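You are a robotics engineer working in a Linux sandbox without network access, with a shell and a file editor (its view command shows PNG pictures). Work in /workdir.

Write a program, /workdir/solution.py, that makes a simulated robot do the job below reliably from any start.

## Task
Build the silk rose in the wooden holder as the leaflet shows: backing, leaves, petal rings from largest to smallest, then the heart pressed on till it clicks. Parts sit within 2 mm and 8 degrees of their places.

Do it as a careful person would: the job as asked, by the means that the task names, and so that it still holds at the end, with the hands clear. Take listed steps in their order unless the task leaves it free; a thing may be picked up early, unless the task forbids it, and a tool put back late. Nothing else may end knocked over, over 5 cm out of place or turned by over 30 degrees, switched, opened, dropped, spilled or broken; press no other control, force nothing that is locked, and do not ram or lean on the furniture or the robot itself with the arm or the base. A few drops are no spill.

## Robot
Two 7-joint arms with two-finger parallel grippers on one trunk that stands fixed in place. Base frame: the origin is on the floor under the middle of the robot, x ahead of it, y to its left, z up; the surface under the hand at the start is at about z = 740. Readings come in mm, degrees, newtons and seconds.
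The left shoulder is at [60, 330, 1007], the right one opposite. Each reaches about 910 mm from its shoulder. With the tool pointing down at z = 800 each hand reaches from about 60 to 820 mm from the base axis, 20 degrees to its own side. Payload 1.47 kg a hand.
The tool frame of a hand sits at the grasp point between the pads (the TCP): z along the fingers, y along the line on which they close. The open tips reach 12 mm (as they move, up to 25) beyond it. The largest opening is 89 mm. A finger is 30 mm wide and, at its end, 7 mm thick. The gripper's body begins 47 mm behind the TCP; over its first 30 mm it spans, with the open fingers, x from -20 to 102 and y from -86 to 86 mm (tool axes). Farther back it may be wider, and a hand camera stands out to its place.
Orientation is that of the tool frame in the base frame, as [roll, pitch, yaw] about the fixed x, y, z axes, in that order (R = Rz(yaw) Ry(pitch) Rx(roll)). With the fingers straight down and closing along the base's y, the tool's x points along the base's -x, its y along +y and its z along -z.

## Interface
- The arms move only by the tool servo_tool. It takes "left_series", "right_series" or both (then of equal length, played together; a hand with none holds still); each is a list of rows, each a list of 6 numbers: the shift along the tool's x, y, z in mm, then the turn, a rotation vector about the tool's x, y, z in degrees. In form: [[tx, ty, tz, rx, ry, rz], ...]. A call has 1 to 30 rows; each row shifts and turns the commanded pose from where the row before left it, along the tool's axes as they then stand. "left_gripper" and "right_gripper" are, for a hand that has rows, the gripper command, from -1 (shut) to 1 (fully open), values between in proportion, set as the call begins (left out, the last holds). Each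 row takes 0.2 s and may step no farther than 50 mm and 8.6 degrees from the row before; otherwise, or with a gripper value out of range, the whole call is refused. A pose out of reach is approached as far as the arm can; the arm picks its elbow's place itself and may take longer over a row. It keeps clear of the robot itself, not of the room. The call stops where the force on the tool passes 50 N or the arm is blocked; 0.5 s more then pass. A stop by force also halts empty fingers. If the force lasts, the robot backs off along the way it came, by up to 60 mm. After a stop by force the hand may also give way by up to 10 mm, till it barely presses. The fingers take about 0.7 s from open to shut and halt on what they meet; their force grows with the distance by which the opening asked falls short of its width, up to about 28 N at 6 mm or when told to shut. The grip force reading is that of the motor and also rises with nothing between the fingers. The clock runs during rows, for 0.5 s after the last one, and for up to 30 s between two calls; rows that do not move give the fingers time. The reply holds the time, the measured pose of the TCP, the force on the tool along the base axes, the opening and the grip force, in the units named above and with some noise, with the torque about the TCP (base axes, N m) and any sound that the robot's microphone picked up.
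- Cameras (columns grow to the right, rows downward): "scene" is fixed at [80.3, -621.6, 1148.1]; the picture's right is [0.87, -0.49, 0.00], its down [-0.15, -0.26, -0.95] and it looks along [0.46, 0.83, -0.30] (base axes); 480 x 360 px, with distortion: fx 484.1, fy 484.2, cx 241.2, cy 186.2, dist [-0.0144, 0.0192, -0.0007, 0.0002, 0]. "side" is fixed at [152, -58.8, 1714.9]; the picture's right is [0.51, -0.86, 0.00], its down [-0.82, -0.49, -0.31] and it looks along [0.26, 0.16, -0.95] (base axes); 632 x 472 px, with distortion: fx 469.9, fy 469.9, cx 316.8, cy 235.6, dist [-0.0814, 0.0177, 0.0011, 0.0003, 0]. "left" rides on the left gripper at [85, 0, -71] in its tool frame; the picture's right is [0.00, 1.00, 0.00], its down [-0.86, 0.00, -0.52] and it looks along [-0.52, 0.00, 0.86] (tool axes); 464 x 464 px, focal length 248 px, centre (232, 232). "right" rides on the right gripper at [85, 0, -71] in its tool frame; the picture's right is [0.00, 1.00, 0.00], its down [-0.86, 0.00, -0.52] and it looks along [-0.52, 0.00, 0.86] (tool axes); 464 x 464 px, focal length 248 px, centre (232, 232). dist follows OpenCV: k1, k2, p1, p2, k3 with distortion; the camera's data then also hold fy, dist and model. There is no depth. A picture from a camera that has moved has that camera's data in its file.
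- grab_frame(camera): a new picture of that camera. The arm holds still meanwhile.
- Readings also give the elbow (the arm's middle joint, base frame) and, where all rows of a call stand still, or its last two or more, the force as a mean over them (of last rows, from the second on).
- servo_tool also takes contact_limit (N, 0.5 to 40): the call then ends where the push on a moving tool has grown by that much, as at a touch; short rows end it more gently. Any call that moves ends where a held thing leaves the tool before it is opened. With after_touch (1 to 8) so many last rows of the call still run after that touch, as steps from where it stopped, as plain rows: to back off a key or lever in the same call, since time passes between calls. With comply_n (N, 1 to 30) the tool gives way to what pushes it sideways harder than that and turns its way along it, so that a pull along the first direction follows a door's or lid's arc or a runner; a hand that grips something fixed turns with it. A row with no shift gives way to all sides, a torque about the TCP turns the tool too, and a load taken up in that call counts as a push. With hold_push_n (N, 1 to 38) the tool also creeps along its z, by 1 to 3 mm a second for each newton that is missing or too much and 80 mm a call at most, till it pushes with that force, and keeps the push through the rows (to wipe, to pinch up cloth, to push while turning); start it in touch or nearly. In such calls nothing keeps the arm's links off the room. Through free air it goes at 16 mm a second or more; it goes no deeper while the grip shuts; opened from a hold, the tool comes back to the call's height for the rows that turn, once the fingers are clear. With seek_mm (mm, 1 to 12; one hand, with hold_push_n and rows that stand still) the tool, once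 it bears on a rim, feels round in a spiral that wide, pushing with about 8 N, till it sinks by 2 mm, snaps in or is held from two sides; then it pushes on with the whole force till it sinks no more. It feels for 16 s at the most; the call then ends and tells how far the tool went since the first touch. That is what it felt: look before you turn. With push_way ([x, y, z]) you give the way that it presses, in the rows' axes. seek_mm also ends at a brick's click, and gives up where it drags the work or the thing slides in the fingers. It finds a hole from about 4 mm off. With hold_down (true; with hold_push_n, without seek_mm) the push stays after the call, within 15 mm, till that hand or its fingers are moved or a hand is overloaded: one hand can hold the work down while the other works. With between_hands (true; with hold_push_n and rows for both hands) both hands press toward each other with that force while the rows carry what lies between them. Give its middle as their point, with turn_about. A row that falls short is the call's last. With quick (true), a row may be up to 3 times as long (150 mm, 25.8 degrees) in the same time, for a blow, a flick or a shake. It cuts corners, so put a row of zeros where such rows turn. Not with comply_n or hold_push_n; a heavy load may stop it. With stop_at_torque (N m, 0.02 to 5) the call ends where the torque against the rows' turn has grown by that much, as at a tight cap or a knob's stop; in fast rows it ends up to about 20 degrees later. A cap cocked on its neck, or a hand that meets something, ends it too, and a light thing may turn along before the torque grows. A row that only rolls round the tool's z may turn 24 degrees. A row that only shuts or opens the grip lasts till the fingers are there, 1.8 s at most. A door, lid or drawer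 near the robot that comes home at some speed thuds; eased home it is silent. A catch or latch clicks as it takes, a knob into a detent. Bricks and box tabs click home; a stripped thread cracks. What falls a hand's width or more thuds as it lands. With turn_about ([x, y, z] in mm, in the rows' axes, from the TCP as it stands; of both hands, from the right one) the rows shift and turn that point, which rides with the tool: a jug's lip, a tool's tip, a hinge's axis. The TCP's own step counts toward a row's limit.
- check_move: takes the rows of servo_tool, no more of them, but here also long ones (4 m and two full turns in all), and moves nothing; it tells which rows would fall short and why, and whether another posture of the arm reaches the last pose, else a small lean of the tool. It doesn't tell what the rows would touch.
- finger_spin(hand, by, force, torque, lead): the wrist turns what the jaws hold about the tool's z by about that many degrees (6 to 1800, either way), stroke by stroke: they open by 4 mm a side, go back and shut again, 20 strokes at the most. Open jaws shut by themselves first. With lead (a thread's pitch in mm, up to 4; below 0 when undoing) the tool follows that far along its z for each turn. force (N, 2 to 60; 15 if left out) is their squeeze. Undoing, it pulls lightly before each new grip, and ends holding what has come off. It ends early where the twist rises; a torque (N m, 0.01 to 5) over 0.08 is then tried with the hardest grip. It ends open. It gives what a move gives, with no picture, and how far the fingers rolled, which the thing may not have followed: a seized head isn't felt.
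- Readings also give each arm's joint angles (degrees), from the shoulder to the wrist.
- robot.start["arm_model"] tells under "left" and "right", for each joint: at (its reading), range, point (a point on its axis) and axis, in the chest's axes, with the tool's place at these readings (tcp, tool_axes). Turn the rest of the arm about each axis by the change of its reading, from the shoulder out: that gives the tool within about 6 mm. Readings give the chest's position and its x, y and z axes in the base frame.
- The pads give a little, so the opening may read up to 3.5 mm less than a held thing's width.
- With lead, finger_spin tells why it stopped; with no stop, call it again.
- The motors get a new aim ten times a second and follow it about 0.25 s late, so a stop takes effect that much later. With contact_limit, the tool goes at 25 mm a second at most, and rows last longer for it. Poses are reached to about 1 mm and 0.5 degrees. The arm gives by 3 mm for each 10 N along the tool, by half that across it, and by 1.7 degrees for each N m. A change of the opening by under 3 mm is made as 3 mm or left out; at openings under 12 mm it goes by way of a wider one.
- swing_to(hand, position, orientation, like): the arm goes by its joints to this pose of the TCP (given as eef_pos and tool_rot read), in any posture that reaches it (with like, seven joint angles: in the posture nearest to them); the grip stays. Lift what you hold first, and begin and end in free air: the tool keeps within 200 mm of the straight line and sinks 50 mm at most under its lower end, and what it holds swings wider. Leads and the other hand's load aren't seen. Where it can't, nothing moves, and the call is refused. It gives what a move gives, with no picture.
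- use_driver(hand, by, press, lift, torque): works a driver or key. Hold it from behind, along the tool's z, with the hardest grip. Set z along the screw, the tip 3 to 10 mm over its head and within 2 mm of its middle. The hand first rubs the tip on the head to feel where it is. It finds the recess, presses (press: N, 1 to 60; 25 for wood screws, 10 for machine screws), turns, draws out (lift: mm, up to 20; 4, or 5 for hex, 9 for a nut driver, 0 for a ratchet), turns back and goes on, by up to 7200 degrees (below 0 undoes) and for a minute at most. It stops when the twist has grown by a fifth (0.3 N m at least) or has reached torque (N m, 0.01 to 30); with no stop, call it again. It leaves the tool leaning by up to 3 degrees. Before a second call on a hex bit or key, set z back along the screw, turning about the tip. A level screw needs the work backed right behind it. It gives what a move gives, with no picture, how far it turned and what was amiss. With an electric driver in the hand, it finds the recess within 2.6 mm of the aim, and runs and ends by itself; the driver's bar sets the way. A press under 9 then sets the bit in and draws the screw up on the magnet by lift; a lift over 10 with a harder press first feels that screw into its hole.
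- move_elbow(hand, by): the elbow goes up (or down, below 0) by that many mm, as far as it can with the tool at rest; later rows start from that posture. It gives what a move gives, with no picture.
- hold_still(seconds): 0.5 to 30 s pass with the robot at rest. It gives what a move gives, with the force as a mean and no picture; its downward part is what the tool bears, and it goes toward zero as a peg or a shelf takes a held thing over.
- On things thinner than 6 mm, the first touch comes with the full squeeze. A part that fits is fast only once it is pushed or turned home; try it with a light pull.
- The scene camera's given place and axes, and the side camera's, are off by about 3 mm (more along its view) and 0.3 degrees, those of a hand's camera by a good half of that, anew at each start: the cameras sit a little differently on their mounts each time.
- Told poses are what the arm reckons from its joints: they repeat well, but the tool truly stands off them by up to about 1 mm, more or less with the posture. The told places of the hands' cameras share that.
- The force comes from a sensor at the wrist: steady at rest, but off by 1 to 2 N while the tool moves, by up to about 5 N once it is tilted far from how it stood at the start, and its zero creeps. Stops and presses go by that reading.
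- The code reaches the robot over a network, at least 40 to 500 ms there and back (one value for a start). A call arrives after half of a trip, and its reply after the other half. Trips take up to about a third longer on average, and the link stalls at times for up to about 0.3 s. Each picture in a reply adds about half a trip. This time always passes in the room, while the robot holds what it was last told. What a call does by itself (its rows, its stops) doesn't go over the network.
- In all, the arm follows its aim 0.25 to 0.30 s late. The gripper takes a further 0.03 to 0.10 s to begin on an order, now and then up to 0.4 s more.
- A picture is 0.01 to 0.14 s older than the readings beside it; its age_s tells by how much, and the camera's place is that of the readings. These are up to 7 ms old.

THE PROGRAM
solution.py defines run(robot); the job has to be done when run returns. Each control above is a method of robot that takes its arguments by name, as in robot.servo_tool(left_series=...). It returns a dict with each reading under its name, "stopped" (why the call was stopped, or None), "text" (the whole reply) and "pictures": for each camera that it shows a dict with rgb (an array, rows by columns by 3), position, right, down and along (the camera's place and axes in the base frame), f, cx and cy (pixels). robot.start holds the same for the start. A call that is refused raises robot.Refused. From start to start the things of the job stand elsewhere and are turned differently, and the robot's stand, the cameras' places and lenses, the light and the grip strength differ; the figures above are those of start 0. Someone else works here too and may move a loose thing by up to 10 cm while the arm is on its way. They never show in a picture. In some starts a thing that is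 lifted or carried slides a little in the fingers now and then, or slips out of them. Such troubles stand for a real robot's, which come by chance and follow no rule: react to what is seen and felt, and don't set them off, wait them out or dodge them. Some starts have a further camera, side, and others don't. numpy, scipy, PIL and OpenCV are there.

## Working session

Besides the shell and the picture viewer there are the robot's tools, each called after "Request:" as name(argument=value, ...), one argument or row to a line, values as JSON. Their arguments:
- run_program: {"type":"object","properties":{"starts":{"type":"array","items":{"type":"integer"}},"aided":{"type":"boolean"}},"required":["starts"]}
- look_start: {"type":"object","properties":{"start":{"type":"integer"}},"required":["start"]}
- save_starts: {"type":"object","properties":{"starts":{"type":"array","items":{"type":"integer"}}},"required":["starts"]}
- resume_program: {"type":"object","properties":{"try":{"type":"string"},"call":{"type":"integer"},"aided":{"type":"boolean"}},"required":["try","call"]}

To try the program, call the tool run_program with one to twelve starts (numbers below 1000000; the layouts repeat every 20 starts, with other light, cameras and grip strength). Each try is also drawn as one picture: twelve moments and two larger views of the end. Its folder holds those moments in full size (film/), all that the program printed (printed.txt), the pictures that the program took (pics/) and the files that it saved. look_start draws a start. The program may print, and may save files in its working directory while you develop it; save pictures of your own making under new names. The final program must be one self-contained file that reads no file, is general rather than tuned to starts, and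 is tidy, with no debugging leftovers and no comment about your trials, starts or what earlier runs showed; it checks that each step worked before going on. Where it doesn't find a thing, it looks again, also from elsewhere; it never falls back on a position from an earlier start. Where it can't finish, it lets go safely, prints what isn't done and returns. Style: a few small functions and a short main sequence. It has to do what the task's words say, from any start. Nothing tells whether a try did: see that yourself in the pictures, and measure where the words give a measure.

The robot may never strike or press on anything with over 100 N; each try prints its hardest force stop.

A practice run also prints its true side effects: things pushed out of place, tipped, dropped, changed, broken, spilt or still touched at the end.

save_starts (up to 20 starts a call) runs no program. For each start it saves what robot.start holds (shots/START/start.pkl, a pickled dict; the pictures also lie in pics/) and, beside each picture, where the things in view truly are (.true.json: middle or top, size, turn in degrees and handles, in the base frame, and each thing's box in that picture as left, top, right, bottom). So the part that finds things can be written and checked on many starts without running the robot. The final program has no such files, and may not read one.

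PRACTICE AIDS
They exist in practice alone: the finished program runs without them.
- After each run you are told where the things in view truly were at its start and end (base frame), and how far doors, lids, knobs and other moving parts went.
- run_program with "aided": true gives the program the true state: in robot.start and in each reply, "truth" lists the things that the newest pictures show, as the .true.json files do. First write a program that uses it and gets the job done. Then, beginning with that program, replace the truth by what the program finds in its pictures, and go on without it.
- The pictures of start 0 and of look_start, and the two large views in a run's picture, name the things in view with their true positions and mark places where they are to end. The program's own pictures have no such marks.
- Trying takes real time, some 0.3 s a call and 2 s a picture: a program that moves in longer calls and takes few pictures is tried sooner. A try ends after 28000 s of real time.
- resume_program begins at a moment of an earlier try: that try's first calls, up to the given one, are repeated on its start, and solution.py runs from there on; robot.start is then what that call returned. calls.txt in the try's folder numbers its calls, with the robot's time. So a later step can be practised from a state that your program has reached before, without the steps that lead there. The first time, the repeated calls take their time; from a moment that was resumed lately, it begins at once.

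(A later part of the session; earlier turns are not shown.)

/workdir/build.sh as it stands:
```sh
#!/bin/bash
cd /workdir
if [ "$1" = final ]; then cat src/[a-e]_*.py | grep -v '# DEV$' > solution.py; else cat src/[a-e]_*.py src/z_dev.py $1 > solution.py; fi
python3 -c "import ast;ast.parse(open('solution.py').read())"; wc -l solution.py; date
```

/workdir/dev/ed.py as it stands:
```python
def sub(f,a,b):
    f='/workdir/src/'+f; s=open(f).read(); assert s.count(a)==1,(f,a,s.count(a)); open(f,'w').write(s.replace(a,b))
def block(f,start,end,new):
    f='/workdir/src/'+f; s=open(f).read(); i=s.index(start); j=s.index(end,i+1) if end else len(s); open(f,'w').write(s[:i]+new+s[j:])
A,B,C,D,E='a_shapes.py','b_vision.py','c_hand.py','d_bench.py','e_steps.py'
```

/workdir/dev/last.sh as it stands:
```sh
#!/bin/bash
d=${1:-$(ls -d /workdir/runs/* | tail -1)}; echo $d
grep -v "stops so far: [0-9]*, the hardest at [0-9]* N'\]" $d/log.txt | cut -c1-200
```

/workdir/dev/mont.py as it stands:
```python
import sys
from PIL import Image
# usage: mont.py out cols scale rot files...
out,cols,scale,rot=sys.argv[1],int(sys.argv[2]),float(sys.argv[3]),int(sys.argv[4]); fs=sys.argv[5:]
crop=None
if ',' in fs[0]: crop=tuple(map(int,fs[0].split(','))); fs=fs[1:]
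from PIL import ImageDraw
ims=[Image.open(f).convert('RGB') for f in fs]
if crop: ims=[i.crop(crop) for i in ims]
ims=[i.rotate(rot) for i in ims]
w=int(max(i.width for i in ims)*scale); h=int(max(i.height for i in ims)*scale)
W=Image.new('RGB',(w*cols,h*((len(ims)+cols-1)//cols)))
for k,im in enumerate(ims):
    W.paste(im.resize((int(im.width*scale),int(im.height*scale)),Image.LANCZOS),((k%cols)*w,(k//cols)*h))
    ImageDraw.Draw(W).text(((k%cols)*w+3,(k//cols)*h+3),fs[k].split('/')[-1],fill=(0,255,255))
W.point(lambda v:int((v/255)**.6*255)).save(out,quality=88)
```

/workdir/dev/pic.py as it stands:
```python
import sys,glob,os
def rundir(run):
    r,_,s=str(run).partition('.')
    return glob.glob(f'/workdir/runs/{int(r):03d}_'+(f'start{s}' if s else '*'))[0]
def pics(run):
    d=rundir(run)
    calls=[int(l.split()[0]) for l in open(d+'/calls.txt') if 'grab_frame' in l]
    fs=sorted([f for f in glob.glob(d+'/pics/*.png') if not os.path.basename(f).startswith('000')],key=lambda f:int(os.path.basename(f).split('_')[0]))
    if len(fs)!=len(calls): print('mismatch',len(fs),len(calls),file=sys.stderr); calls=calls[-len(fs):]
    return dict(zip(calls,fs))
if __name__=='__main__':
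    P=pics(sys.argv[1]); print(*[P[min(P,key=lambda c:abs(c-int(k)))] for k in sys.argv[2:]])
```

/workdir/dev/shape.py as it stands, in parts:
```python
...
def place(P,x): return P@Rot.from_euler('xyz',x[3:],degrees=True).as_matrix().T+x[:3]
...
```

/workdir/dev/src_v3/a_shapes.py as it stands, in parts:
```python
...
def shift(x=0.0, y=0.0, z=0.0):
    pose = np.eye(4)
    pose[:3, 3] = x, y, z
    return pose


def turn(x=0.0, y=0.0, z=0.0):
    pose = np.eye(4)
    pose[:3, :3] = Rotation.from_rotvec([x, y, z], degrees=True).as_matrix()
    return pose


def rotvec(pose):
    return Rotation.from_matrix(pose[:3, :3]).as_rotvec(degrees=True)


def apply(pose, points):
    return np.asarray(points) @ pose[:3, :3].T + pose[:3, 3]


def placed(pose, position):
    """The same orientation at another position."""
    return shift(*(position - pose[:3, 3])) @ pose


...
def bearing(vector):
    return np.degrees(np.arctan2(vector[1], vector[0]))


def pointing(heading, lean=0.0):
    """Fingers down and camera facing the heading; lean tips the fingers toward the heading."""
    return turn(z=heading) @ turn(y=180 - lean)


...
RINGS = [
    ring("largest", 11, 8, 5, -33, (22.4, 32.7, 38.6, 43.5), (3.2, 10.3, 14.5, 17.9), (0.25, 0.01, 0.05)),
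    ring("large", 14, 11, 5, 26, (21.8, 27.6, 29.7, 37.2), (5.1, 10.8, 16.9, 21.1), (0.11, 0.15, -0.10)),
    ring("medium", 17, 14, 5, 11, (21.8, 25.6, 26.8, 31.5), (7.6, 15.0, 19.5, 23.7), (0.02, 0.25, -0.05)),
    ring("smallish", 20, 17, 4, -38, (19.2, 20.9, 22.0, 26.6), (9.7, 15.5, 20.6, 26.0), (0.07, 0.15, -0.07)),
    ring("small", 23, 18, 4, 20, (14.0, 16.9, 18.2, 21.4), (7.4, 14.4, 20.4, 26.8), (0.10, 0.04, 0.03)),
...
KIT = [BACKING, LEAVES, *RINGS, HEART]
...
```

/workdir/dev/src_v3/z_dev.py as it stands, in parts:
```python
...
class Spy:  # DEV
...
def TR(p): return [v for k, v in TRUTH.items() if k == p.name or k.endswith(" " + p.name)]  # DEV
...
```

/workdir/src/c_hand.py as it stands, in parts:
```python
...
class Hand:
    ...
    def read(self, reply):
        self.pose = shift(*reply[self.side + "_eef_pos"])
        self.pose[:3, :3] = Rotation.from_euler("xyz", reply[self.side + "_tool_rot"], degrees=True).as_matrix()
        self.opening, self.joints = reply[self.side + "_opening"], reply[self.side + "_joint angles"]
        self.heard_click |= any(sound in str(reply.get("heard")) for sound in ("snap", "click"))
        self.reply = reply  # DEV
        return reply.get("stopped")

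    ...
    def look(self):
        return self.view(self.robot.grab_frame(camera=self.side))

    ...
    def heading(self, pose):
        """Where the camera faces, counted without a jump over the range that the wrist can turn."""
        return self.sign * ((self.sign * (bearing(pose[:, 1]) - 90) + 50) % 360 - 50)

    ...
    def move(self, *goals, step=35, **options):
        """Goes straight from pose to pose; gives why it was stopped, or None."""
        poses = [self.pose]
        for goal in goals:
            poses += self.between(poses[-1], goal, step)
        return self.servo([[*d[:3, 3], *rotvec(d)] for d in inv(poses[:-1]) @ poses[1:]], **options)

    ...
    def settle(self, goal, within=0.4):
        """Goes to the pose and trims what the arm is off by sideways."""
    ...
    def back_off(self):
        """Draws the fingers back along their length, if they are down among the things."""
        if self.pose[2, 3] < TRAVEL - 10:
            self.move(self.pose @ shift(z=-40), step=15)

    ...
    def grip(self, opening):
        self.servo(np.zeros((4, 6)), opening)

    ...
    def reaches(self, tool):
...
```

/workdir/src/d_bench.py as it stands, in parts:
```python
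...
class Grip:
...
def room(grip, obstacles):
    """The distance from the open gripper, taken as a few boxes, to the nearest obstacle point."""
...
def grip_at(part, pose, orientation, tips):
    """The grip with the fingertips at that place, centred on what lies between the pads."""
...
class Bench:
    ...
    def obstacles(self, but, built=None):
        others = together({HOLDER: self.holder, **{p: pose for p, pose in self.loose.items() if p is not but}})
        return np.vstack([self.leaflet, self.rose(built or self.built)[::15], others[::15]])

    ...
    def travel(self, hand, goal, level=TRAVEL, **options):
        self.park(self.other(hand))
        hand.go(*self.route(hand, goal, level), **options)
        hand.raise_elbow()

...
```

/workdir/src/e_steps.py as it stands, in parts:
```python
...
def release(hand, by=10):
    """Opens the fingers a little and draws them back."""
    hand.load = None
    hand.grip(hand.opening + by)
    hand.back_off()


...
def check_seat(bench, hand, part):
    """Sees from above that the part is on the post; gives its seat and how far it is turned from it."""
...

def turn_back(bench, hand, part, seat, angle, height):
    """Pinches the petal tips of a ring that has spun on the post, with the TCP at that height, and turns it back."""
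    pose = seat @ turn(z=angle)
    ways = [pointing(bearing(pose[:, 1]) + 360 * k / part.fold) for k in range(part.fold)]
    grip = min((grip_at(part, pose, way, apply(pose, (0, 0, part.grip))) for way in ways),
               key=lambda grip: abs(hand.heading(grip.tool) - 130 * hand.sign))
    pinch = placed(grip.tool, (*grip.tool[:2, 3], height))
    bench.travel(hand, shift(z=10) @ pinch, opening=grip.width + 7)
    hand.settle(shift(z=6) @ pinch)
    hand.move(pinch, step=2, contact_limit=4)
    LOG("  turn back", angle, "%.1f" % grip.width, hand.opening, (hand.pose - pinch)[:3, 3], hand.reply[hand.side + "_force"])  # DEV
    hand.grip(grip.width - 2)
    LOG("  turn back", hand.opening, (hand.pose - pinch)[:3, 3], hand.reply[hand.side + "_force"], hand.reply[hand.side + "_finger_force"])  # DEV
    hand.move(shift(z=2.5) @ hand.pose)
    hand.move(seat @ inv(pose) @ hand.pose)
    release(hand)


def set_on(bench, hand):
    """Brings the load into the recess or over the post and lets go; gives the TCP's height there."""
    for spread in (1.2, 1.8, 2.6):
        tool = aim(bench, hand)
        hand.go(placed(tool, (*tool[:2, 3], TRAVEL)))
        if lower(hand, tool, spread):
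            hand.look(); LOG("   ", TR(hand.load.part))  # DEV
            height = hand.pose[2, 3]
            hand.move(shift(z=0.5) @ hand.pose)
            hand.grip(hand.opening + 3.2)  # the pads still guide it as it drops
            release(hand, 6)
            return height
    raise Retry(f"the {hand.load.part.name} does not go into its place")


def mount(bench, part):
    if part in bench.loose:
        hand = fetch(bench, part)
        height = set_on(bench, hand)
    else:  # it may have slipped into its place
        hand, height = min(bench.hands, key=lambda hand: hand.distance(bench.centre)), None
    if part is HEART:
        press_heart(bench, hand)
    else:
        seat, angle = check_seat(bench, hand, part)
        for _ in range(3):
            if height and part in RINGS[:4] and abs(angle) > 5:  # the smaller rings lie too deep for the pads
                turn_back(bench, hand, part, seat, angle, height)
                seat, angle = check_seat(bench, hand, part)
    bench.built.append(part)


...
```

```bash
cd /workdir && dev/last.sh | tail -45; ./build.sh final; cat src/a_shapes.py
```

```text
[230] smallish petal ring [366.2 121.3 740. ] yaw 3.0 tilt 0.5 0.89 moved 0 [([367.0, 122.0, 754.0], -49.0, 0, [740.0, 768.0])]
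[236]   grip left head 138 room 31 width 49.9 50.4
[239]   held [-0.1 -2.8  0.5] yaw -7.8 tilt 0.6 0.73 50.4 [505.3 183.5 836.1] yaw -45.9 tilt 1.0 [([507.0, 185.0, 849.0], -96.0, 0, [835.0, 863.0])]
[239]   post area 78
[239]   aim [ 0.6 -0.6]
[243]   lowered [-0.2 -0.5  6.5] entry 19.5 [-0.1, -0.5, 1.1]
[244]     [([518.0, 101.0, 805.0], -88.0, 1, [790.0, 819.0])]
[250]     after [([517.0, 101.0, 799.0], -88.0, 0, [785.0, 813.0])]
[250]   post area 69
[250]   rim 0.230 3
[254] small petal ring [363.4 225.2 739.3] yaw 20.0 tilt 0.4 0.92 moved 0 [([365.0, 226.0, 754.0], 0.0, 0, [740.0, 768.0])]
[261]   grip left head 65 room 61 width 39.5 40.5
[264]   held [-0.5  2.2 -0.4] yaw -3.0 tilt 1.3 0.85 40.5 [437.8 137.1 833.6] yaw 106.4 tilt 2.0 [([438.0, 138.0, 848.0], 89.0, 0, [834.0, 862.0])]
[264]   post area 64
[264]   aim [ 0.3 -0.5]
[274]   lowered [ 0.6 -0.5  5.9] entry 16.5 [0.5, -0.7, 1.4]
[275]     [([518.0, 100.0, 809.0], 92.0, 2, [794.0, 823.0])]
[281]     after [([517.0, 100.0, 802.0], 91.0, 0, [788.0, 816.0])]
[281]   post area 72
[281]   rim 0.237 1
[285] smallest petal ring [515.8 209.6 741.1] yaw 40.4 tilt 0.2 0.82 moved 1 [([517.0, 210.0, 753.0], -67.0, 0, [740.0, 767.0])]
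[291]   grip left head 130 room 21 width 31.5 31.9
[294]   held [-0.4 -1.6 -1.3] yaw -2.2 tilt 1.1 0.80 31.9 [489.5 179.6 831.6] yaw 15.1 tilt 1.6 [([490.0, 181.0, 845.0], -91.0, 0, [831.0, 858.0])]
[294]   post area 69
[294]   aim [-0.3 -1.4]
[302]   lowered [-0.2 -0.5  4.7] entry 13.5 [0.4, -0.8, 1.0]
[303]     [([516.0, 100.0, 809.0], -88.0, 1, [796.0, 823.0])]
[309]     after [([516.0, 100.0, 805.0], -87.0, 0, [791.0, 818.0])]
[309]   post area 67
[309]   rim 0.256 4
[313] heart [540.8   5.9 749.1] yaw -95.3 tilt 90.0 0.90 moved 1 [([534.0, -7.0, 750.0], 160.0, 92, [738.0, 763.0])]
[320]   grip left head 57 room 35 width 17.7 19.1
[324]   laid [515.1 -29.8 741. ] yaw -20.2 tilt 0.2 head 160 room 15 0.9
[330] swing left [117.3, 14.8, -149.5, 134.4, 8.8, 58.6, -127.9]
[331] swung left [3.5, -14.8, -32.2, 134.6, -9.4, 58.4, -113.0]
[335] heart [512.8 -29.5 739.4] yaw 9.2 tilt 0.1 0.85 moved 2 [([514.0, -30.0, 756.0], 175.0, 0, [740.0, 772.0])]
[341]   grip right head -111 room 20 width 17.6 19.1
[344]   held [0.  0.4 0.1] yaw 0.2 tilt 0.2 0.66 19.1 [473.   28.2 830.2] yaw -0.2 tilt 0.3 [([474.0, 27.0, 846.0], 165.0, 0, [830.0, 862.0])]
[344]   post area 84
[344]   aim [-0.2  0.4]
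[347]   lowered [0.3 0.7 1.3] entry 8.5 [0.0, 0.5, 3.1]
[348]     [([516.0, 101.0, 814.0], 165.0, 1, [798.0, 830.0])]
[367]    ! ['heard: snap']
[367] pressed 14 [-0.3 -0.1 -0.6] [ 0.5  0.6 -2. ]
[369] DONE True
1112 solution.py
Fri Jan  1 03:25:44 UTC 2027
"""Builds the silk rose in its wooden holder.

Things are located by fitting the outlines of their known shapes to the hand cameras'
pictures. Poses are 4 x 4 matrices; units are mm, degrees and newtons.
"""
from collections import deque
from dataclasses import dataclass, replace
from itertools import chain, product

import cv2
import numpy as np
from numpy.linalg import inv, norm
from scipy.interpolate import CubicSpline
from scipy.spatial import cKDTree
from scipy.spatial.transform import Rotation

TABLE = 740.0
TRAVEL = TABLE + 135                    # at this height of the TCP a load clears the rose
REACH = 675.0                           # from a shoulder, with the fingers down
WOOD = np.array([160.0, 137.0, 100.0])  # pictures are balanced to give the table this colour
CAMERA = np.array([85.0, 0.0, -71.0])   # in the tool frame
WIDE = 89.0                             # largest opening
GRAIN = 0.6                             # spacing of a shape's points
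RECESS = 25.0                           # floor of the holder's recess, over the table
POST = 39.5                             # tip of the post, over the backing's underside


class Retry(Exception):
    """A step did not work out."""


# ---------------------------------------------------------------- geometry

def shift(x=0.0, y=0.0, z=0.0):
    pose = np.eye(4)
    pose[:3, 3] = x, y, z
    return pose


def turn(x=0.0, y=0.0, z=0.0):
    pose = np.eye(4)
    pose[:3, :3] = Rotation.from_rotvec([x, y, z], degrees=True).as_matrix()
    return pose


def rotvec(pose):
    return Rotation.from_matrix(pose[:3, :3]).as_rotvec(degrees=True)


def apply(pose, points):
    return np.asarray(points) @ pose[:3, :3].T + pose[:3, 3]


def placed(pose, position):
    """The same orientation at another position."""
    return shift(*(position - pose[:3, 3])) @ pose


def tilt(pose):
    return np.degrees(np.arccos(np.clip(pose[2, 2], -1, 1)))


def bearing(vector):
    return np.degrees(np.arctan2(vector[1], vector[0]))


def pointing(heading, lean=0.0):
    """Fingers down and camera facing the heading; lean tips the fingers toward the heading."""
    return turn(z=heading) @ turn(y=180 - lean)


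# ---------------------------------------------------------------- the kit

def span(a, b, length):
    return np.linspace(a, b, int(length / GRAIN) + 2)


def polar(r, angle, z):
    return np.stack(np.broadcast_arrays(r * np.cos(angle), r * np.sin(angle), z), -1)


def lathe(*profile):
    """Points on the surface of revolution through the (radius, height) corners."""
    corners = np.array(profile, float)
    return np.vstack([polar(r, span(0, 2 * np.pi, 2 * np.pi * r), z)
                      for a, b in zip(corners, corners[1:]) for r, z in span(a, b, norm(b - a))])


def round_hub(blade, fold):
    blades = [apply(turn(z=360 * k / fold), blade) for k in range(fold)]
    return np.vstack(blades + [lathe((0, 0), (6.4, 0), (6.4, 2.5))])


def petals(fold, radii, heights, rounding):
    """A cup of petals from its profile; rounding shortens and curls a petal toward its sides."""
    profile = CubicSpline([0, 0.35, 0.6, 0.8, 1], np.c_[[6, *radii], [1.5, *heights]])
    rows = []
    for t in span(0, 1, radii[-1] + heights[-1]):
        u = span(-1, 1, 8 * profile(t)[0] / fold)
        s = t * (1 - rounding[0] * u ** 2 - rounding[1] * u ** 4)
        r, z = profile(s).T
        rows.append(polar(r * (1 - rounding[2] * u ** 2 * s), u * np.pi / fold, z))
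    return round_hub(np.vstack(rows), fold)


def leaves():
    width = CubicSpline([0, 0.15, 0.4, 0.7, 1], [2.0, 9.6, 14.8, 11.8, 0.5])
    height = CubicSpline([0, 0.33, 0.66, 1], [1.5, 10.4, 15.0, 13.5])
    return round_hub([(7 + 57 * t, y, height(t) - 0.44 * abs(y))
                      for t in span(0, 1, 62) for y in span(-width(t), width(t), 2.2 * width(t))], 3)


@dataclass(eq=False)
class Part:
    """A thing's frame lies in the middle of its underside, with x along a petal or leaf."""
    name: str
    colour: str
    points: np.ndarray
    seat: float = 0.0   # height of its place over the floor of the recess
    grip: float = 0.0   # how far over its underside the fingertips end
    fold: int = 1       # number of petals or leaves
    phase: float = 0.0  # their bearing in the leaflet, from the holder's back

    @property
    def radius(self):
        return norm(self.points[:, :2], axis=1).max()

    @property
    def middle(self):
        return np.array([0, 0, self.points[:, 2].max() / 2])


def ring(name, seat, grip, fold, phase, *shape):
    return Part(name + " petal ring", "red", petals(fold, *shape), seat, grip, fold, phase)


HOLDER = Part("holder", "brown", lathe((35.9, 0), (35.9, 2.7), (23.7, 9), (23.7, 28.8), (0, 28.8)))
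BACKING = Part("backing", "red", lathe((0, 0), (15.8, 0), (15.8, 6.6), (0, 6.6)), 0, 20)
LEAVES = Part("leaf collar", "green", leaves(), 8, 1.5, 3, 180)
RINGS = [
    ring("largest", 11, 8, 5, -33, (22.4, 32.7, 38.6, 43.5), (3.2, 10.3, 14.5, 17.9), (0.25, 0.01, 0.05)),
    ring("large", 14, 11, 5, 26, (21.8, 27.6, 29.7, 37.2), (5.1, 10.8, 16.9, 21.1), (0.11, 0.15, -0.10)),
    ring("medium", 17, 14, 5, 11, (21.8, 25.6, 26.8, 31.5), (7.6, 15.0, 19.5, 23.7), (0.02, 0.25, -0.05)),
    ring("smallish", 20, 17, 4, -38, (19.2, 20.9, 22.0, 26.6), (9.7, 15.5, 20.6, 26.0), (0.07, 0.15, -0.07)),
    ring("small", 23, 18, 4, 20, (14.0, 16.9, 18.2, 21.4), (7.4, 14.4, 20.4, 26.8), (0.10, 0.04, 0.03)),
    ring("smallest", 26, 18, 3, 18, (6.7, 12.4, 13.0, 16.0), (1.4, 12.0, 19.5, 25.3), (0.05, 0.13, -0.12)),
]
HEART = Part("heart", "red", lathe((0, 0), (5.9, 0), (6.1, 4.5), (7.7, 9), (8.4, 14), (8.3, 20), (6.9, 29.5),
                                   (0, 29.5)), 31, 20)
KIT = [BACKING, LEAVES, *RINGS, HEART]
STEM = lathe((2.2, 6.6), (2.2, POST))


def solid(part):
    """All points of a part; the backing's brass post is no part of its red outline."""
    return np.vstack([part.points, STEM]) if part is BACKING else part.points


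def together(poses):
    """All points of several parts, given the pose of each."""
    return np.vstack([np.zeros((0, 3))] + [apply(pose, solid(part)) for part, pose in poses.items()])
```

```bash
cd /workdir; cmp solution.py dev/final_v5.py; cd dev; python3 - <<'E'
from pic import *
P=pics('57.151')
for c in sorted(P)[-24:]: print(c,os.path.basename(P[c]),end=' | ')
E
echo; sed -n 262,343p ../runs/057_start151/calls.txt | awk '{printf "%s:%s:%s ", $1,$2,substr($4,1,5)}'; echo; grep -n "def find_rim" -A32 ../src/b_vision.py
```

```text
219 258_left.png | 223 262_left.png | 235 275_left.png | 237 277_left.png | 239 280_left.png | 242 283_left.png | 244 285_left.png | 248 289_left.png | 258 300_left.png | 260 302_left.png | 262 304_left.png | 266 308_left.png | 268 310_left.png | 272 315_left.png | 284 327_left.png | 286 329_left.png | 288 332_left.png | 291 335_left.png | 293 337_left.png | 307 352_right.png | 309 354_right.png | 312 357_right.png | 314 360_right.png | 318 364_right.png | 
262:542.0:grab_ 263:545.3:servo 264:546.4:servo 265:547.6:servo 266:547.9:grab_ 267:550.0:servo 268:550.5:grab_ 269:553.0:servo 270:555.2:servo 271:557.9:servo 272:558.3:grab_ 273:560.2:servo 274:561.3:servo 275:562.4:servo 276:563.6:servo 277:564.8:servo 278:567.4:servo 279:568.5:servo 280:570.5:servo 281:572.5:servo 282:574.1:servo 283:576.6:servo 284:577.0:grab_ 285:581.5:servo 286:581.9:grab_ 287:586.3:servo 288:586.7:grab_ 289:593.3:servo 290:595.3:servo 291:595.7:grab_ 292:597.9:servo 293:598.3:grab_ 294:600.4:servo 295:602.6:servo 296:610.3:servo 297:612.5:move_ 298:615.9:servo 299:618.6:servo 300:620.2:servo 301:626.9:servo 302:628.2:move_ 303:629.5:move_ 304:630.7:move_ 305:634.4:swing 306:638.6:servo 307:639.1:grab_ 308:643.4:servo 309:643.8:grab_ 310:647.5:servo 311:648.7:servo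 312:649.1:grab_ 313:651.2:servo 314:651.7:grab_ 315:653.8:servo 316:655.9:servo 317:658.8:servo 318:659.2:grab_ 319:661.0:servo 320:662.2:servo 321:663.4:servo 322:664.5:servo 323:665.8:servo 324:667.0:servo 325:668.1:servo 326:669.3:servo 327:670.4:servo 328:671.6:servo 329:674.0:servo 330:675.1:servo 331:677.1:servo 332:679.0:servo 333:680.6:servo 334:682.9:servo 335:684.1:servo 336:685.2:servo 337:690.7:servo 338:692.6:servo 339:694.6:servo 340:696.5:servo 341:698.0:servo 342:702.4:servo 343:704.0:move_ 
252:def find_rim(view, part, seat):
253-    """How far the topmost part is turned from its seat, going by its rim as seen from above."""
254-    def shade(points, outward):
255-        rgb = view.sample(view.project(points + outward * (points - seat[:3, 3]) * (1, 1, 0) / part.radius) + nudges)
256-        return rgb[..., 0] if part in RINGS[1:] else 4.0 * coloured(rgb, part.colour)
257-
258-    rim = apply(inv(seat), outline(view, apply(seat, part.points))[0])
259-    nudges = np.stack(np.meshgrid(range(-3, 4), range(-3, 4)), -1).reshape(-1, 1, 2)
260-    contrasts = {}
261-    for angle in range(-180 // part.fold, 180 // part.fold) if part.fold > 1 else [0]:
262-        inside, outside = (shade(apply(seat @ turn(z=angle), rim), outward) for outward in (-1, 1))
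263-        contrasts[angle] = np.clip((inside - outside) / (inside + outside + 10), -0.3, 0.3).mean(1).max()
264-    LOG("  rim %.3f" % max(contrasts.values()), max(contrasts, key=contrasts.get)); SCORES["rim"] = max(contrasts.values())  # DEV
265-    if max(contrasts.values()) < 0.045:
266-        raise Retry(f"the {part.name} is not seen in its place")
267-    return max(contrasts, key=contrasts.get)
```

```bash
cd /workdir/dev && python3 mont.py /tmp/m.jpg 4 2 0 152,20,312,180 $(python3 pic.py 57.151 235 248 258 272 284 318); python3 mont.py /tmp/m2.jpg 3 0.9 0 $(python3 pic.py 57.151 272 284 318)
```

```text
(no output)
```

View /tmp/m.jpg

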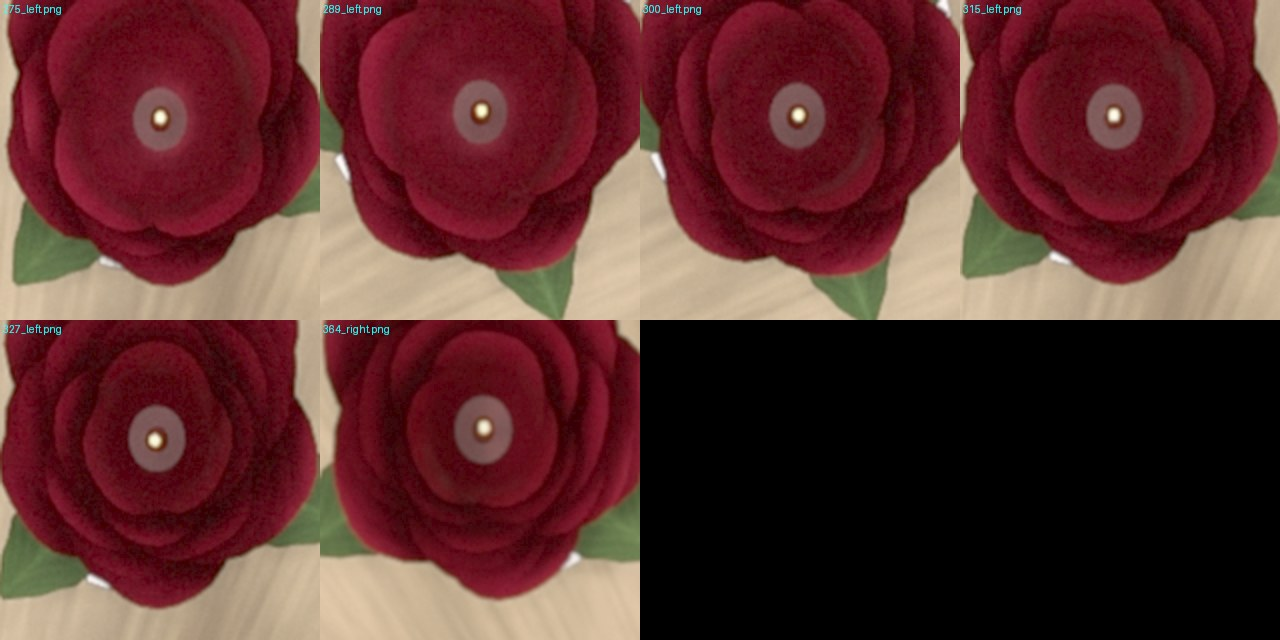

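```bash
cd /workdir && cat > solution.py <<'E'
def run(robot):
    for cam in ("left", "right"):
        for t in robot.grab_frame(camera=cam).get("truth") or []:
            if "small" in t["name"] or "heart" in t["name"]: print(cam, t["name"], t["centre"], t["yaw"], t["tilt"])
    print(robot.start["text"])
E
```

```text
(no output)
```

Request:
resume_program(
  try="057_start151",
  call=318,
  aided=true,
)

```text
start 151: the program ran to its end; ended at 661 s after 2 calls; force stops 0; side effects: rb bud is still touched; picture: runs/059_start151/film.png
truly, at the start (base frame, mm): brooch backing middle [479.0, -98.0, 760.0], turned 151.0 degrees; leaf collar middle [414.0, 379.0, 747.0], turned -124.0 degrees; largest petal ring middle [518.0, -208.0, 750.0], turned 140.0 degrees; large petal ring middle [396.0, 28.0, 752.0], turned -95.0 degrees; medium petal ring middle [386.0, -210.0, 753.0], turned -70.0 degrees; smallish petal ring middle [367.0, 122.0, 754.0], turned -49.0 degrees; small petal ring middle [365.0, 226.0, 754.0], turned 0.0 degrees; smallest petal ring middle [555.0, 169.0, 753.0], turned -67.0 degrees; rose heart middle [566.0, 103.0, 750.0], turned -123.0 degrees; leaflet middle [713.0, 197.0, 873.0], turned -93.0 degrees; large yellow ribbon reel middle [762.0, -350.0, 753.0], turned -70.0 degrees
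truly, at the end (base frame, mm): brooch backing middle [517.0, 101.0, 785.0], turned 157.0 degrees; leaf collar middle [525.0, 114.0, 780.0], turned 149.0 degrees; largest petal ring middle [518.0, 102.0, 785.0], turned 125.0 degrees; large petal ring middle [516.0, 102.0, 791.0], turned -92.0 degrees; medium petal ring middle [517.0, 102.0, 795.0], turned -88.0 degrees; smallish petal ring middle [517.0, 102.0, 799.0], turned -86.0 degrees; small petal ring middle [517.0, 101.0, 802.0], turned -4.0 degrees; smallest petal ring middle [517.0, 100.0, 805.0], turned -56.0 degrees; rose heart middle [473.0, 27.0, 847.0], turned 121.0 degrees; leaflet middle [713.0, 197.0, 873.0], turned -93.0 degrees; brown stock box middle [762.0, 550.0, 769.0], turned -91.0 degrees
left smallish petal ring [517.0, 102.0, 799.0] -86.0 0
left small petal ring [517.0, 101.0, 802.0] -4.0 0
left smallest petal ring [517.0, 100.0, 805.0] -56.0 0
left rose heart [473.0, 27.0, 847.0] 121.0 1
right smallish petal ring [517.0, 102.0, 799.0] -86.0 0
right small petal ring [517.0, 101.0, 802.0] -4.0 0
right smallest petal ring [517.0, 100.0, 805.0] -56.0 0
right rose heart [473.0, 27.0, 847.0] 121.0 1
taken
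```

Request:
resume_program(
  try="057_start151",
  call=333,
  aided=true,
)

```text
start 151: the program ran to its end; ended at 682 s after 2 calls; force stops 0; side effects: none; picture: runs/060_start151/film.png
truly, at the start (base frame, mm): brooch backing middle [479.0, -98.0, 760.0], turned 151.0 degrees; leaf collar middle [414.0, 379.0, 747.0], turned -124.0 degrees; largest petal ring middle [518.0, -208.0, 750.0], turned 140.0 degrees; large petal ring middle [396.0, 28.0, 752.0], turned -95.0 degrees; medium petal ring middle [386.0, -210.0, 753.0], turned -70.0 degrees; smallish petal ring middle [367.0, 122.0, 754.0], turned -49.0 degrees; small petal ring middle [365.0, 226.0, 754.0], turned 0.0 degrees; smallest petal ring middle [555.0, 169.0, 753.0], turned -67.0 degrees; rose heart middle [566.0, 103.0, 750.0], turned -123.0 degrees; leaflet middle [713.0, 197.0, 873.0], turned -93.0 degrees; large yellow ribbon reel middle [762.0, -350.0, 753.0], turned -70.0 degrees
truly, at the end (base frame, mm): leaf collar middle [525.0, 114.0, 780.0], turned 148.0 degrees; largest petal ring middle [518.0, 101.0, 785.0], turned 124.0 degrees; large petal ring middle [516.0, 101.0, 791.0], turned -92.0 degrees; medium petal ring middle [517.0, 102.0, 795.0], turned -88.0 degrees; smallish petal ring middle [517.0, 102.0, 799.0], turned -88.0 degrees; small petal ring middle [517.0, 101.0, 802.0], turned -6.0 degrees; smallest petal ring middle [517.0, 100.0, 805.0], turned -59.0 degrees; rose heart middle [517.0, 101.0, 813.0], turned 116.0 degrees; leaflet middle [713.0, 197.0, 873.0], turned -93.0 degrees; brown stock box middle [762.0, 550.0, 769.0], turned -91.0 degrees
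left smallish petal ring [517.0, 102.0, 799.0] -88.0 0
left small petal ring [517.0, 101.0, 802.0] -6.0 0
left smallest petal ring [517.0, 100.0, 805.0] -59.0 0
left rose heart [517.0, 101.0, 813.0] 116.0 0
right smallish petal ring [517.0, 102.0, 799.0] -88.0 0
right small petal ring [517.0, 101.0, 802.0] -6.0 0
right smallest petal ring [517.0, 100.0, 805.0] -59.0 0
right rose heart [517.0, 101.0, 813.0] 116.0 0
time: 680.6
left_eef_pos: [399.9, 530.9, 939.8]
left_tool_rot: [179.9, -0.1, -90.1]
left_force: [0.3, -0.4, 0.2]
left_torque: [0.04, 0.05, 0.0]
left_opening: 29.3
left_finger_force: 0.1
left_joint angles: [3.1, -14.6, -32.0, 134.5, -8.9, 58.4, -113.4]
left_elbow: [31.0, 359.0, 1301.9]
right_eef_pos: [518.0, 100.6, 882.2]
right_tool_rot: [-179.1, 0.1, 54.9]
right_force: [0.4, 0.5, 0.0]
right_torque: [-0.06, 0.06, -0.01]
right_opening: 28.4
right_finger_force: 0.1
right_joint angles: [67.9, 40.7, -35.4, 80.4, 25.2, 67.1, -25.8]
right_elbow: [171.9, -134.0, 1201.0]
right joints allow a turn about the tool's z of: [220.0, -160.0]
chest position: [-0.1, -0.0, 1007.0]
chest axes: [[1.0, 0.0, 0.0], [0.0, 1.0, 0.0], [0.0, 0.0, 1.0]]
```

```bash
cd /workdir && cat > /tmp/extra.py <<'E'
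def bare(robot, side):
    h = Hand.__new__(Hand); h.robot, h.side, h.sign, h.gain, h.mount, h.load = robot, side, 1 if side == "left" else -1, 1.0, np.zeros(3), None
    h.shoulder, h.heard_click, h.tried = np.array([60, 330 * h.sign]), False, deque(maxlen=3); h.read(robot.start)
    return h
def show(h, tag):
    h.look()
    print(tag, h.pose[:3, 3], "open", h.opening, "F", h.reply[h.side + "_force"], [(v[0][:2], v[1], v[2], v[3]) for p in RINGS[5:] for v in TR(p)], [v[1] for p in KIT[:-2] for v in TR(p)])
E
cp /tmp/extra.py dev/bare.py; cat >> /tmp/extra.py <<'E'
def run(robot):
    robot = Spy(robot); h = bare(robot, "left")
    show(h, "lowered"); print(h.heading(h.pose))
    h.move(shift(z=0.5) @ h.pose); show(h, "up")
    h.grip(h.opening + 3.2); show(h, "open3")
    h.grip(h.opening + 6); show(h, "open9")
    h.back_off(); show(h, "back")
E
./build.sh /tmp/extra.py
```

```text
1183 solution.py
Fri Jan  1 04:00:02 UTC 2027
```

Request:
resume_program(
  try="057_start151",
  call=278,
  aided=true,
)

```text
start 151: the program ran to its end; ended at 577 s after 9 calls; force stops 0; side effects: none; picture: runs/061_start151/film.png
truly, at the start (base frame, mm): brooch backing middle [479.0, -98.0, 760.0], turned 151.0 degrees; leaf collar middle [414.0, 379.0, 747.0], turned -124.0 degrees; largest petal ring middle [518.0, -208.0, 750.0], turned 140.0 degrees; large petal ring middle [396.0, 28.0, 752.0], turned -95.0 degrees; medium petal ring middle [386.0, -210.0, 753.0], turned -70.0 degrees; smallish petal ring middle [367.0, 122.0, 754.0], turned -49.0 degrees; small petal ring middle [365.0, 226.0, 754.0], turned 0.0 degrees; smallest petal ring middle [555.0, 169.0, 753.0], turned -67.0 degrees; rose heart middle [566.0, 103.0, 750.0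], turned -123.0 degrees; leaflet middle [713.0, 197.0, 873.0], turned -93.0 degrees; large yellow ribbon reel middle [762.0, -350.0, 753.0], turned -70.0 degrees
truly, at the end (base frame, mm): brooch backing middle [517.0, 101.0, 785.0], turned 157.0 degrees; leaf collar middle [525.0, 114.0, 780.0], turned 149.0 degrees; largest petal ring middle [518.0, 102.0, 785.0], turned 125.0 degrees; large petal ring middle [517.0, 102.0, 791.0], turned -92.0 degrees; medium petal ring middle [517.0, 102.0, 795.0], turned -88.0 degrees; smallish petal ring middle [517.0, 102.0, 799.0], turned -87.0 degrees; small petal ring middle [517.0, 101.0, 802.0], turned -1.0 degrees; smallest petal ring middle [517.0, 101.0, 805.0], turned -92.0 degrees; rose heart middle [538.0, -12.0, 750.0], turned -43.0 degrees; leaflet middle [713.0, 197.0, 873.0], turned -93.0 degrees; large yellow ribbon reel middle [762.0, -350.0, 753.0], turned -70.0 degrees
lowered [517.6 101.4 839.5] open 31.9 F [0.2, -0.8, 1.1] [([517.0, 101.0], -88.0, 2, [796.0, 823.0])] [157.0, 149.0, 125.0, -92.0, -88.0, -85.0, 1.0]
108.62199076795557
up [517.3 101.8 840. ] open 31.9 F [0.5, -0.6, 0.9] [([517.0, 102.0], -88.0, 2, [796.0, 823.0])] [157.0, 149.0, 125.0, -92.0, -88.0, -85.0, 1.0]
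open3 [517.3 101.7 840. ] open 34.8 F [0.4, -0.7, 0.8] [([517.0, 101.0], -92.0, 0, [791.0, 818.0])] [157.0, 149.0, 125.0, -92.0, -88.0, -87.0, -1.0]
open9 [517.3 101.7 840. ] open 40.7 F [0.4, -0.7, 0.6] [([517.0, 101.0], -92.0, 0, [791.0, 818.0])] [157.0, 149.0, 125.0, -92.0, -88.0, -87.0, -1.0]
back [517.9 101.8 880.1] open 40.7 F [0.4, -0.6, 0.8] [([517.0, 101.0], -92.0, 0, [791.0, 818.0])] [157.0, 149.0, 125.0, -92.0, -88.0, -87.0, -1.0]
```

```bash
cd /workdir/dev && ls ../runs/058_start151/state_* | tr '\n' ' '; cat > /tmp/body.py <<'E'
def show(h, tag):
    h.look()
    print(tag, h.pose[:3, 3], "open", h.opening, "F", h.reply[h.side + "_force"], h.reply[h.side + "_finger_force"], [(v[0][:2], v[1], v[2], v[3]) for p in RINGS[5:] for v in TR(p)], [v[1] for p in KIT[:-2] for v in TR(p)])
hand, part, below = bench.hands[0], RINGS[5], RINGS[4]
seat, angle = check_seat(bench, hand, part); show(hand, "seat %s" % angle)
pose = seat @ turn(z=angle)
ways = [pointing(bearing(bench.seat(below)[:, 0]) + a, -40) for a in range(45, 360, 90)]
grips = [grip_at(part, pose, way, apply(pose, (0, 0, 22)) + 15 * way[:3, 0]) for way in ways]
print([(round(hand.heading(g.tool)), round(g.width, 1), hand.reaches(g.tool), round(room(g, bench.obstacles(part)), 1)) for g in grips])
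grip = max((g for g in grips if hand.reaches(g.tool)), key=lambda g: g.width)
bench.travel(hand, shift(z=15) @ grip.tool, opening=grip.width + 7)
hand.settle(shift(z=8) @ grip.tool); show(hand, "over")
for z in (3, 1, 0, -1, -2, -3, -4, -5):
    hand.move(shift(z=z) @ grip.tool, step=1); show(hand, "z %.1f" % (hand.pose - grip.tool)[2, 3])
    if z == 3: f0 = hand.reply["left_force"][2]
    if hand.reply["left_force"][2] - f0 > 0.8: break
hand.move(shift(z=0.7) @ hand.pose)
hand.grip(grip.width - 2); show(hand, "pinch")
hand.move(shift(z=4) @ hand.pose, step=2); show(hand, "lift")
hand.move(seat @ inv(pose) @ hand.pose); show(hand, "turned")
hand.grip(hand.opening + 3.2); show(hand, "open")
release(hand, 6); show(hand, "away")
E
python3 resume.py 58.151 281 /tmp/body.py 284
```

```text
../runs/058_start151/state_0.pkl ../runs/058_start151/state_117.pkl ../runs/058_start151/state_13.pkl ../runs/058_start151/state_174.pkl ../runs/058_start151/state_198.pkl ../runs/058_start151/state_225.pkl ../runs/058_start151/state_23.pkl ../runs/058_start151/state_250.pkl ../runs/058_start151/state_281.pkl ../runs/058_start151/state_309.pkl ../runs/058_start151/state_34.pkl ../runs/058_start151/state_368.pkl ../runs/058_start151/state_50.pkl ../runs/058_start151/state_66.pkl ../runs/058_start151/state_91.pkl 1203 solution.py
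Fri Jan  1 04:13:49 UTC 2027
```

Request:
resume_program(
  try="057_start151",
  call=284,
  aided=true,
)

```text
start 151: the program ran to its end; ended at 624 s after 38 calls; force stops 0; side effects: none; picture: runs/062_start151/film.png
truly, at the start (base frame, mm): brooch backing middle [479.0, -98.0, 760.0], turned 151.0 degrees; leaf collar middle [414.0, 379.0, 747.0], turned -124.0 degrees; largest petal ring middle [518.0, -208.0, 750.0], turned 140.0 degrees; large petal ring middle [396.0, 28.0, 752.0], turned -95.0 degrees; medium petal ring middle [386.0, -210.0, 753.0], turned -70.0 degrees; smallish petal ring middle [367.0, 122.0, 754.0], turned -49.0 degrees; small petal ring middle [365.0, 226.0, 754.0], turned 0.0 degrees; smallest petal ring middle [555.0, 169.0, 753.0], turned -67.0 degrees; rose heart middle [566.0, 103.0, 750.0], turned -123.0 degrees; leaflet middle [713.0, 197.0, 873.0], turned -93.0 degrees; large yellow ribbon reel middle [762.0, -350.0, 753.0], turned -70.0 degrees
truly, at the end (base frame, mm): brooch backing middle [516.0, 101.0, 785.0], turned 157.0 degrees; leaf collar middle [524.0, 114.0, 780.0], turned 149.0 degrees; largest petal ring middle [517.0, 101.0, 785.0], turned 125.0 degrees; large petal ring middle [516.0, 101.0, 791.0], turned -92.0 degrees; medium petal ring middle [517.0, 101.0, 795.0], turned -87.0 degrees; smallish petal ring middle [517.0, 101.0, 799.0], turned -87.0 degrees; small petal ring middle [516.0, 100.0, 802.0], turned -3.0 degrees; smallest petal ring middle [516.0, 100.0, 805.0], turned -94.0 degrees; rose heart middle [538.0, -12.0, 750.0], turned -43.0 degrees; leaflet middle [713.0, 197.0, 873.0], turned -93.0 degrees; large yellow ribbon reel middle [762.0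, -350.0, 753.0], turned -70.0 degrees
seat 35 [488.9 181.7 875.7] open 40.7 F [0.3, -0.8, 0.7] 0.0 [([517.0, 100.0], -56.0, 0, [791.0, 818.0])] [157.0, 149.0, 125.0, -92.0, -88.0, -86.0, -4.0]
[(64, np.float64(32.5), np.True_, np.float64(2.0)), (154, np.float64(32.2), np.True_, np.float64(2.0)), (244, np.float64(32.5), np.False_, np.float64(2.1)), (-26, np.float64(32.1), np.False_, np.float64(1.9))]
over [517.4 104.1 849.1] open 40.7 F [0.7, -0.4, 0.9] 0.1 [([517.0, 100.0], -56.0, 0, [791.0, 818.0])] [157.0, 149.0, 125.0, -92.0, -88.0, -86.0, -4.0]
z 3.0 [518.3 105.  844.4] open 40.7 F [0.5, -0.6, 0.9] 0.1 [([517.0, 100.0], -56.0, 0, [791.0, 818.0])] [157.0, 149.0, 125.0, -92.0, -88.0, -86.0, -4.0]
z 0.6 [516.9 104.5 842. ] open 40.7 F [0.7, -0.6, 1.0] 0.0 [([517.0, 100.0], -56.0, 0, [791.0, 818.0])] [157.0, 149.0, 125.0, -92.0, -88.0, -86.0, -4.0]
z 0.8 [516.9 104.5 842.2] open 40.7 F [0.7, -0.4, 1.0] 0.0 [([517.0, 100.0], -56.0, 0, [791.0, 818.0])] [157.0, 149.0, 125.0, -92.0, -88.0, -86.0, -4.0]
z -1.5 [518.6 104.5 839.9] open 39.6 F [0.6, -0.5, 1.0] 0.2 [([517.0, 100.0], -57.0, 1, [791.0, 818.0])] [158.0, 149.0, 125.0, -92.0, -88.0, -88.0, -4.0]
z -1.5 [517.  104.8 839.9] open 39.6 F [0.9, -0.5, 1.0] 0.1 [([517.0, 100.0], -58.0, 2, [791.0, 818.0])] [158.0, 149.0, 125.0, -92.0, -88.0, -88.0, -5.0]
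z -2.0 [517.4 104.9 839.4] open 39.6 F [0.2, -0.7, 3.6] 0.1 [([517.0, 100.0], -58.0, 2, [791.0, 818.0])] [158.0, 149.0, 125.0, -92.0, -88.0, -88.0, -5.0]
pinch [517.4 104.8 839.1] open 32.3 F [0.7, -0.7, 1.0] 18.0 [([517.0, 100.0], -58.0, 4, [790.0, 819.0])] [158.0, 149.0, 125.0, -92.0, -87.0, -87.0, -1.0]
lift [517.2 104.5 842.5] open 32.3 F [0.7, -0.4, 0.9] 18.3 [([517.0, 100.0], -58.0, 4, [793.0, 822.0])] [158.0, 149.0, 125.0, -92.0, -87.0, -87.0, -1.0]
turned [519.6 103.3 842.8] open 32.3 F [0.5, -1.5, 1.2] 18.5 [([516.0, 100.0], -92.0, 3, [794.0, 823.0])] [158.0, 149.0, 125.0, -92.0, -87.0, -87.0, -3.0]
open [519.5 103.1 842.8] open 35.6 F [0.7, -1.4, 1.1] 0.0 [([516.0, 100.0], -94.0, 0, [791.0, 818.0])] [157.0, 149.0, 125.0, -92.0, -87.0, -87.0, -3.0]
away [541.6 115.9 872.5] open 41.6 F [0.7, -1.7, 0.9] 0.0 [([516.0, 100.0], -94.0, 0, [791.0, 818.0])] [157.0, 149.0, 125.0, -92.0, -87.0, -87.0, -3.0]
```

```bash
cd /workdir/dev && cat > /tmp/e.py <<'E'
from ed import *
block(E,'def turn_back(','def set_on(','''def pinch(bench, hand, part, pose, height):
    """A grip on the petal tips of the topmost ring, which was let go with the TCP at that height."""
    if part in RINGS[4:]:  # these lie so deep that only the pads' corners get at them, between the petals below
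        below = bench.seat(bench.built[-1])
        ways = [pointing(bearing(below[:, 0]) + angle, -40) for angle in range(45, 360, 90)]
        return max((grip_at(part, pose, way, apply(pose, (0, 0, 21.5)) + 15 * way[:3, 0]) for way in ways),
                   key=lambda grip: (hand.reaches(grip.tool), grip.width))
    ways = [pointing(bearing(pose[:, 1]) + 360 * k / part.fold) for k in range(part.fold)]
    grip = min((grip_at(part, pose, way, apply(pose, (0, 0, part.grip))) for way in ways),
               key=lambda grip: abs(hand.heading(grip.tool) - 130 * hand.sign))
    return Grip(placed(grip.tool, (*grip.tool[:2, 3], height)), grip.width)


def turn_back(bench, hand, grip, correction):
    """Lifts a ring that has spun on the post a little and turns it into its place."""
    bench.travel(hand, shift(z=10) @ grip.tool, opening=grip.width + 7)
    hand.settle(shift(z=6) @ grip.tool)
    hand.move(grip.tool, step=2, contact_limit=4)
    LOG("  turn back", rotvec(correction), "%.1f head %.0f" % (grip.width, hand.heading(grip.tool)), hand.opening, (hand.pose - grip.tool)[:3, 3], hand.reply[hand.side + "_force"])  # DEV
    hand.grip(grip.width - 2)
    LOG("  turn back", hand.opening, (hand.pose - grip.tool)[:3, 3], hand.reply[hand.side + "_force"], hand.reply[hand.side + "_finger_force"])  # DEV
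    hand.move(shift(z=2.5) @ hand.pose)
    hand.move(correction @ hand.pose)
    release(hand)


''')
sub(E,'''            if height and part in RINGS[:4] and abs(angle) > 5:  # the smaller rings lie too deep for the pads
                turn_back(bench, hand, part, seat, angle, height)
''','''            if height and part in RINGS and abs(angle) > 5:
                pose = seat @ turn(z=angle)
                turn_back(bench, hand, pinch(bench, hand, part, pose, height), seat @ inv(pose))
''')
E
PYTHONPATH=. python3 /tmp/e.py; cat > spin_body.py <<'E'
part = KIT[len(bench.built)]
def state(): return [(v[0][:2], v[1], v[2], v[3]) for v in TR(part)], [v[1] for p in bench.built for v in TR(p)]
for k, target in enumerate(TARGETS):
    hand = bench.hands[2 * k // len(TARGETS)]
    seat, angle = check_seat(bench, hand, part)
    pose = seat @ turn(z=angle)
    g = pinch(bench, hand, part, pose, 0)
    turn_back(bench, hand, g, seat @ turn(z=target) @ inv(pose))
    _, after = check_seat(bench, hand, part)
    print(hand.side, "head %.0f w %.1f" % (hand.heading(g.tool), g.width), "from", angle, "to", target, "got", after, *state())
E
(echo "TARGETS = [0, -13, 0, 17, 0, -40, 0, 55, 0, 8, 0, -25, 0, 47, 0, -7, 0, 28]"; cat spin_body.py) > /tmp/body.py; python3 resume.py 58.151 281 /tmp/body.py 284
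```

```text
1201 solution.py
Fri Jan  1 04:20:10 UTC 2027
```

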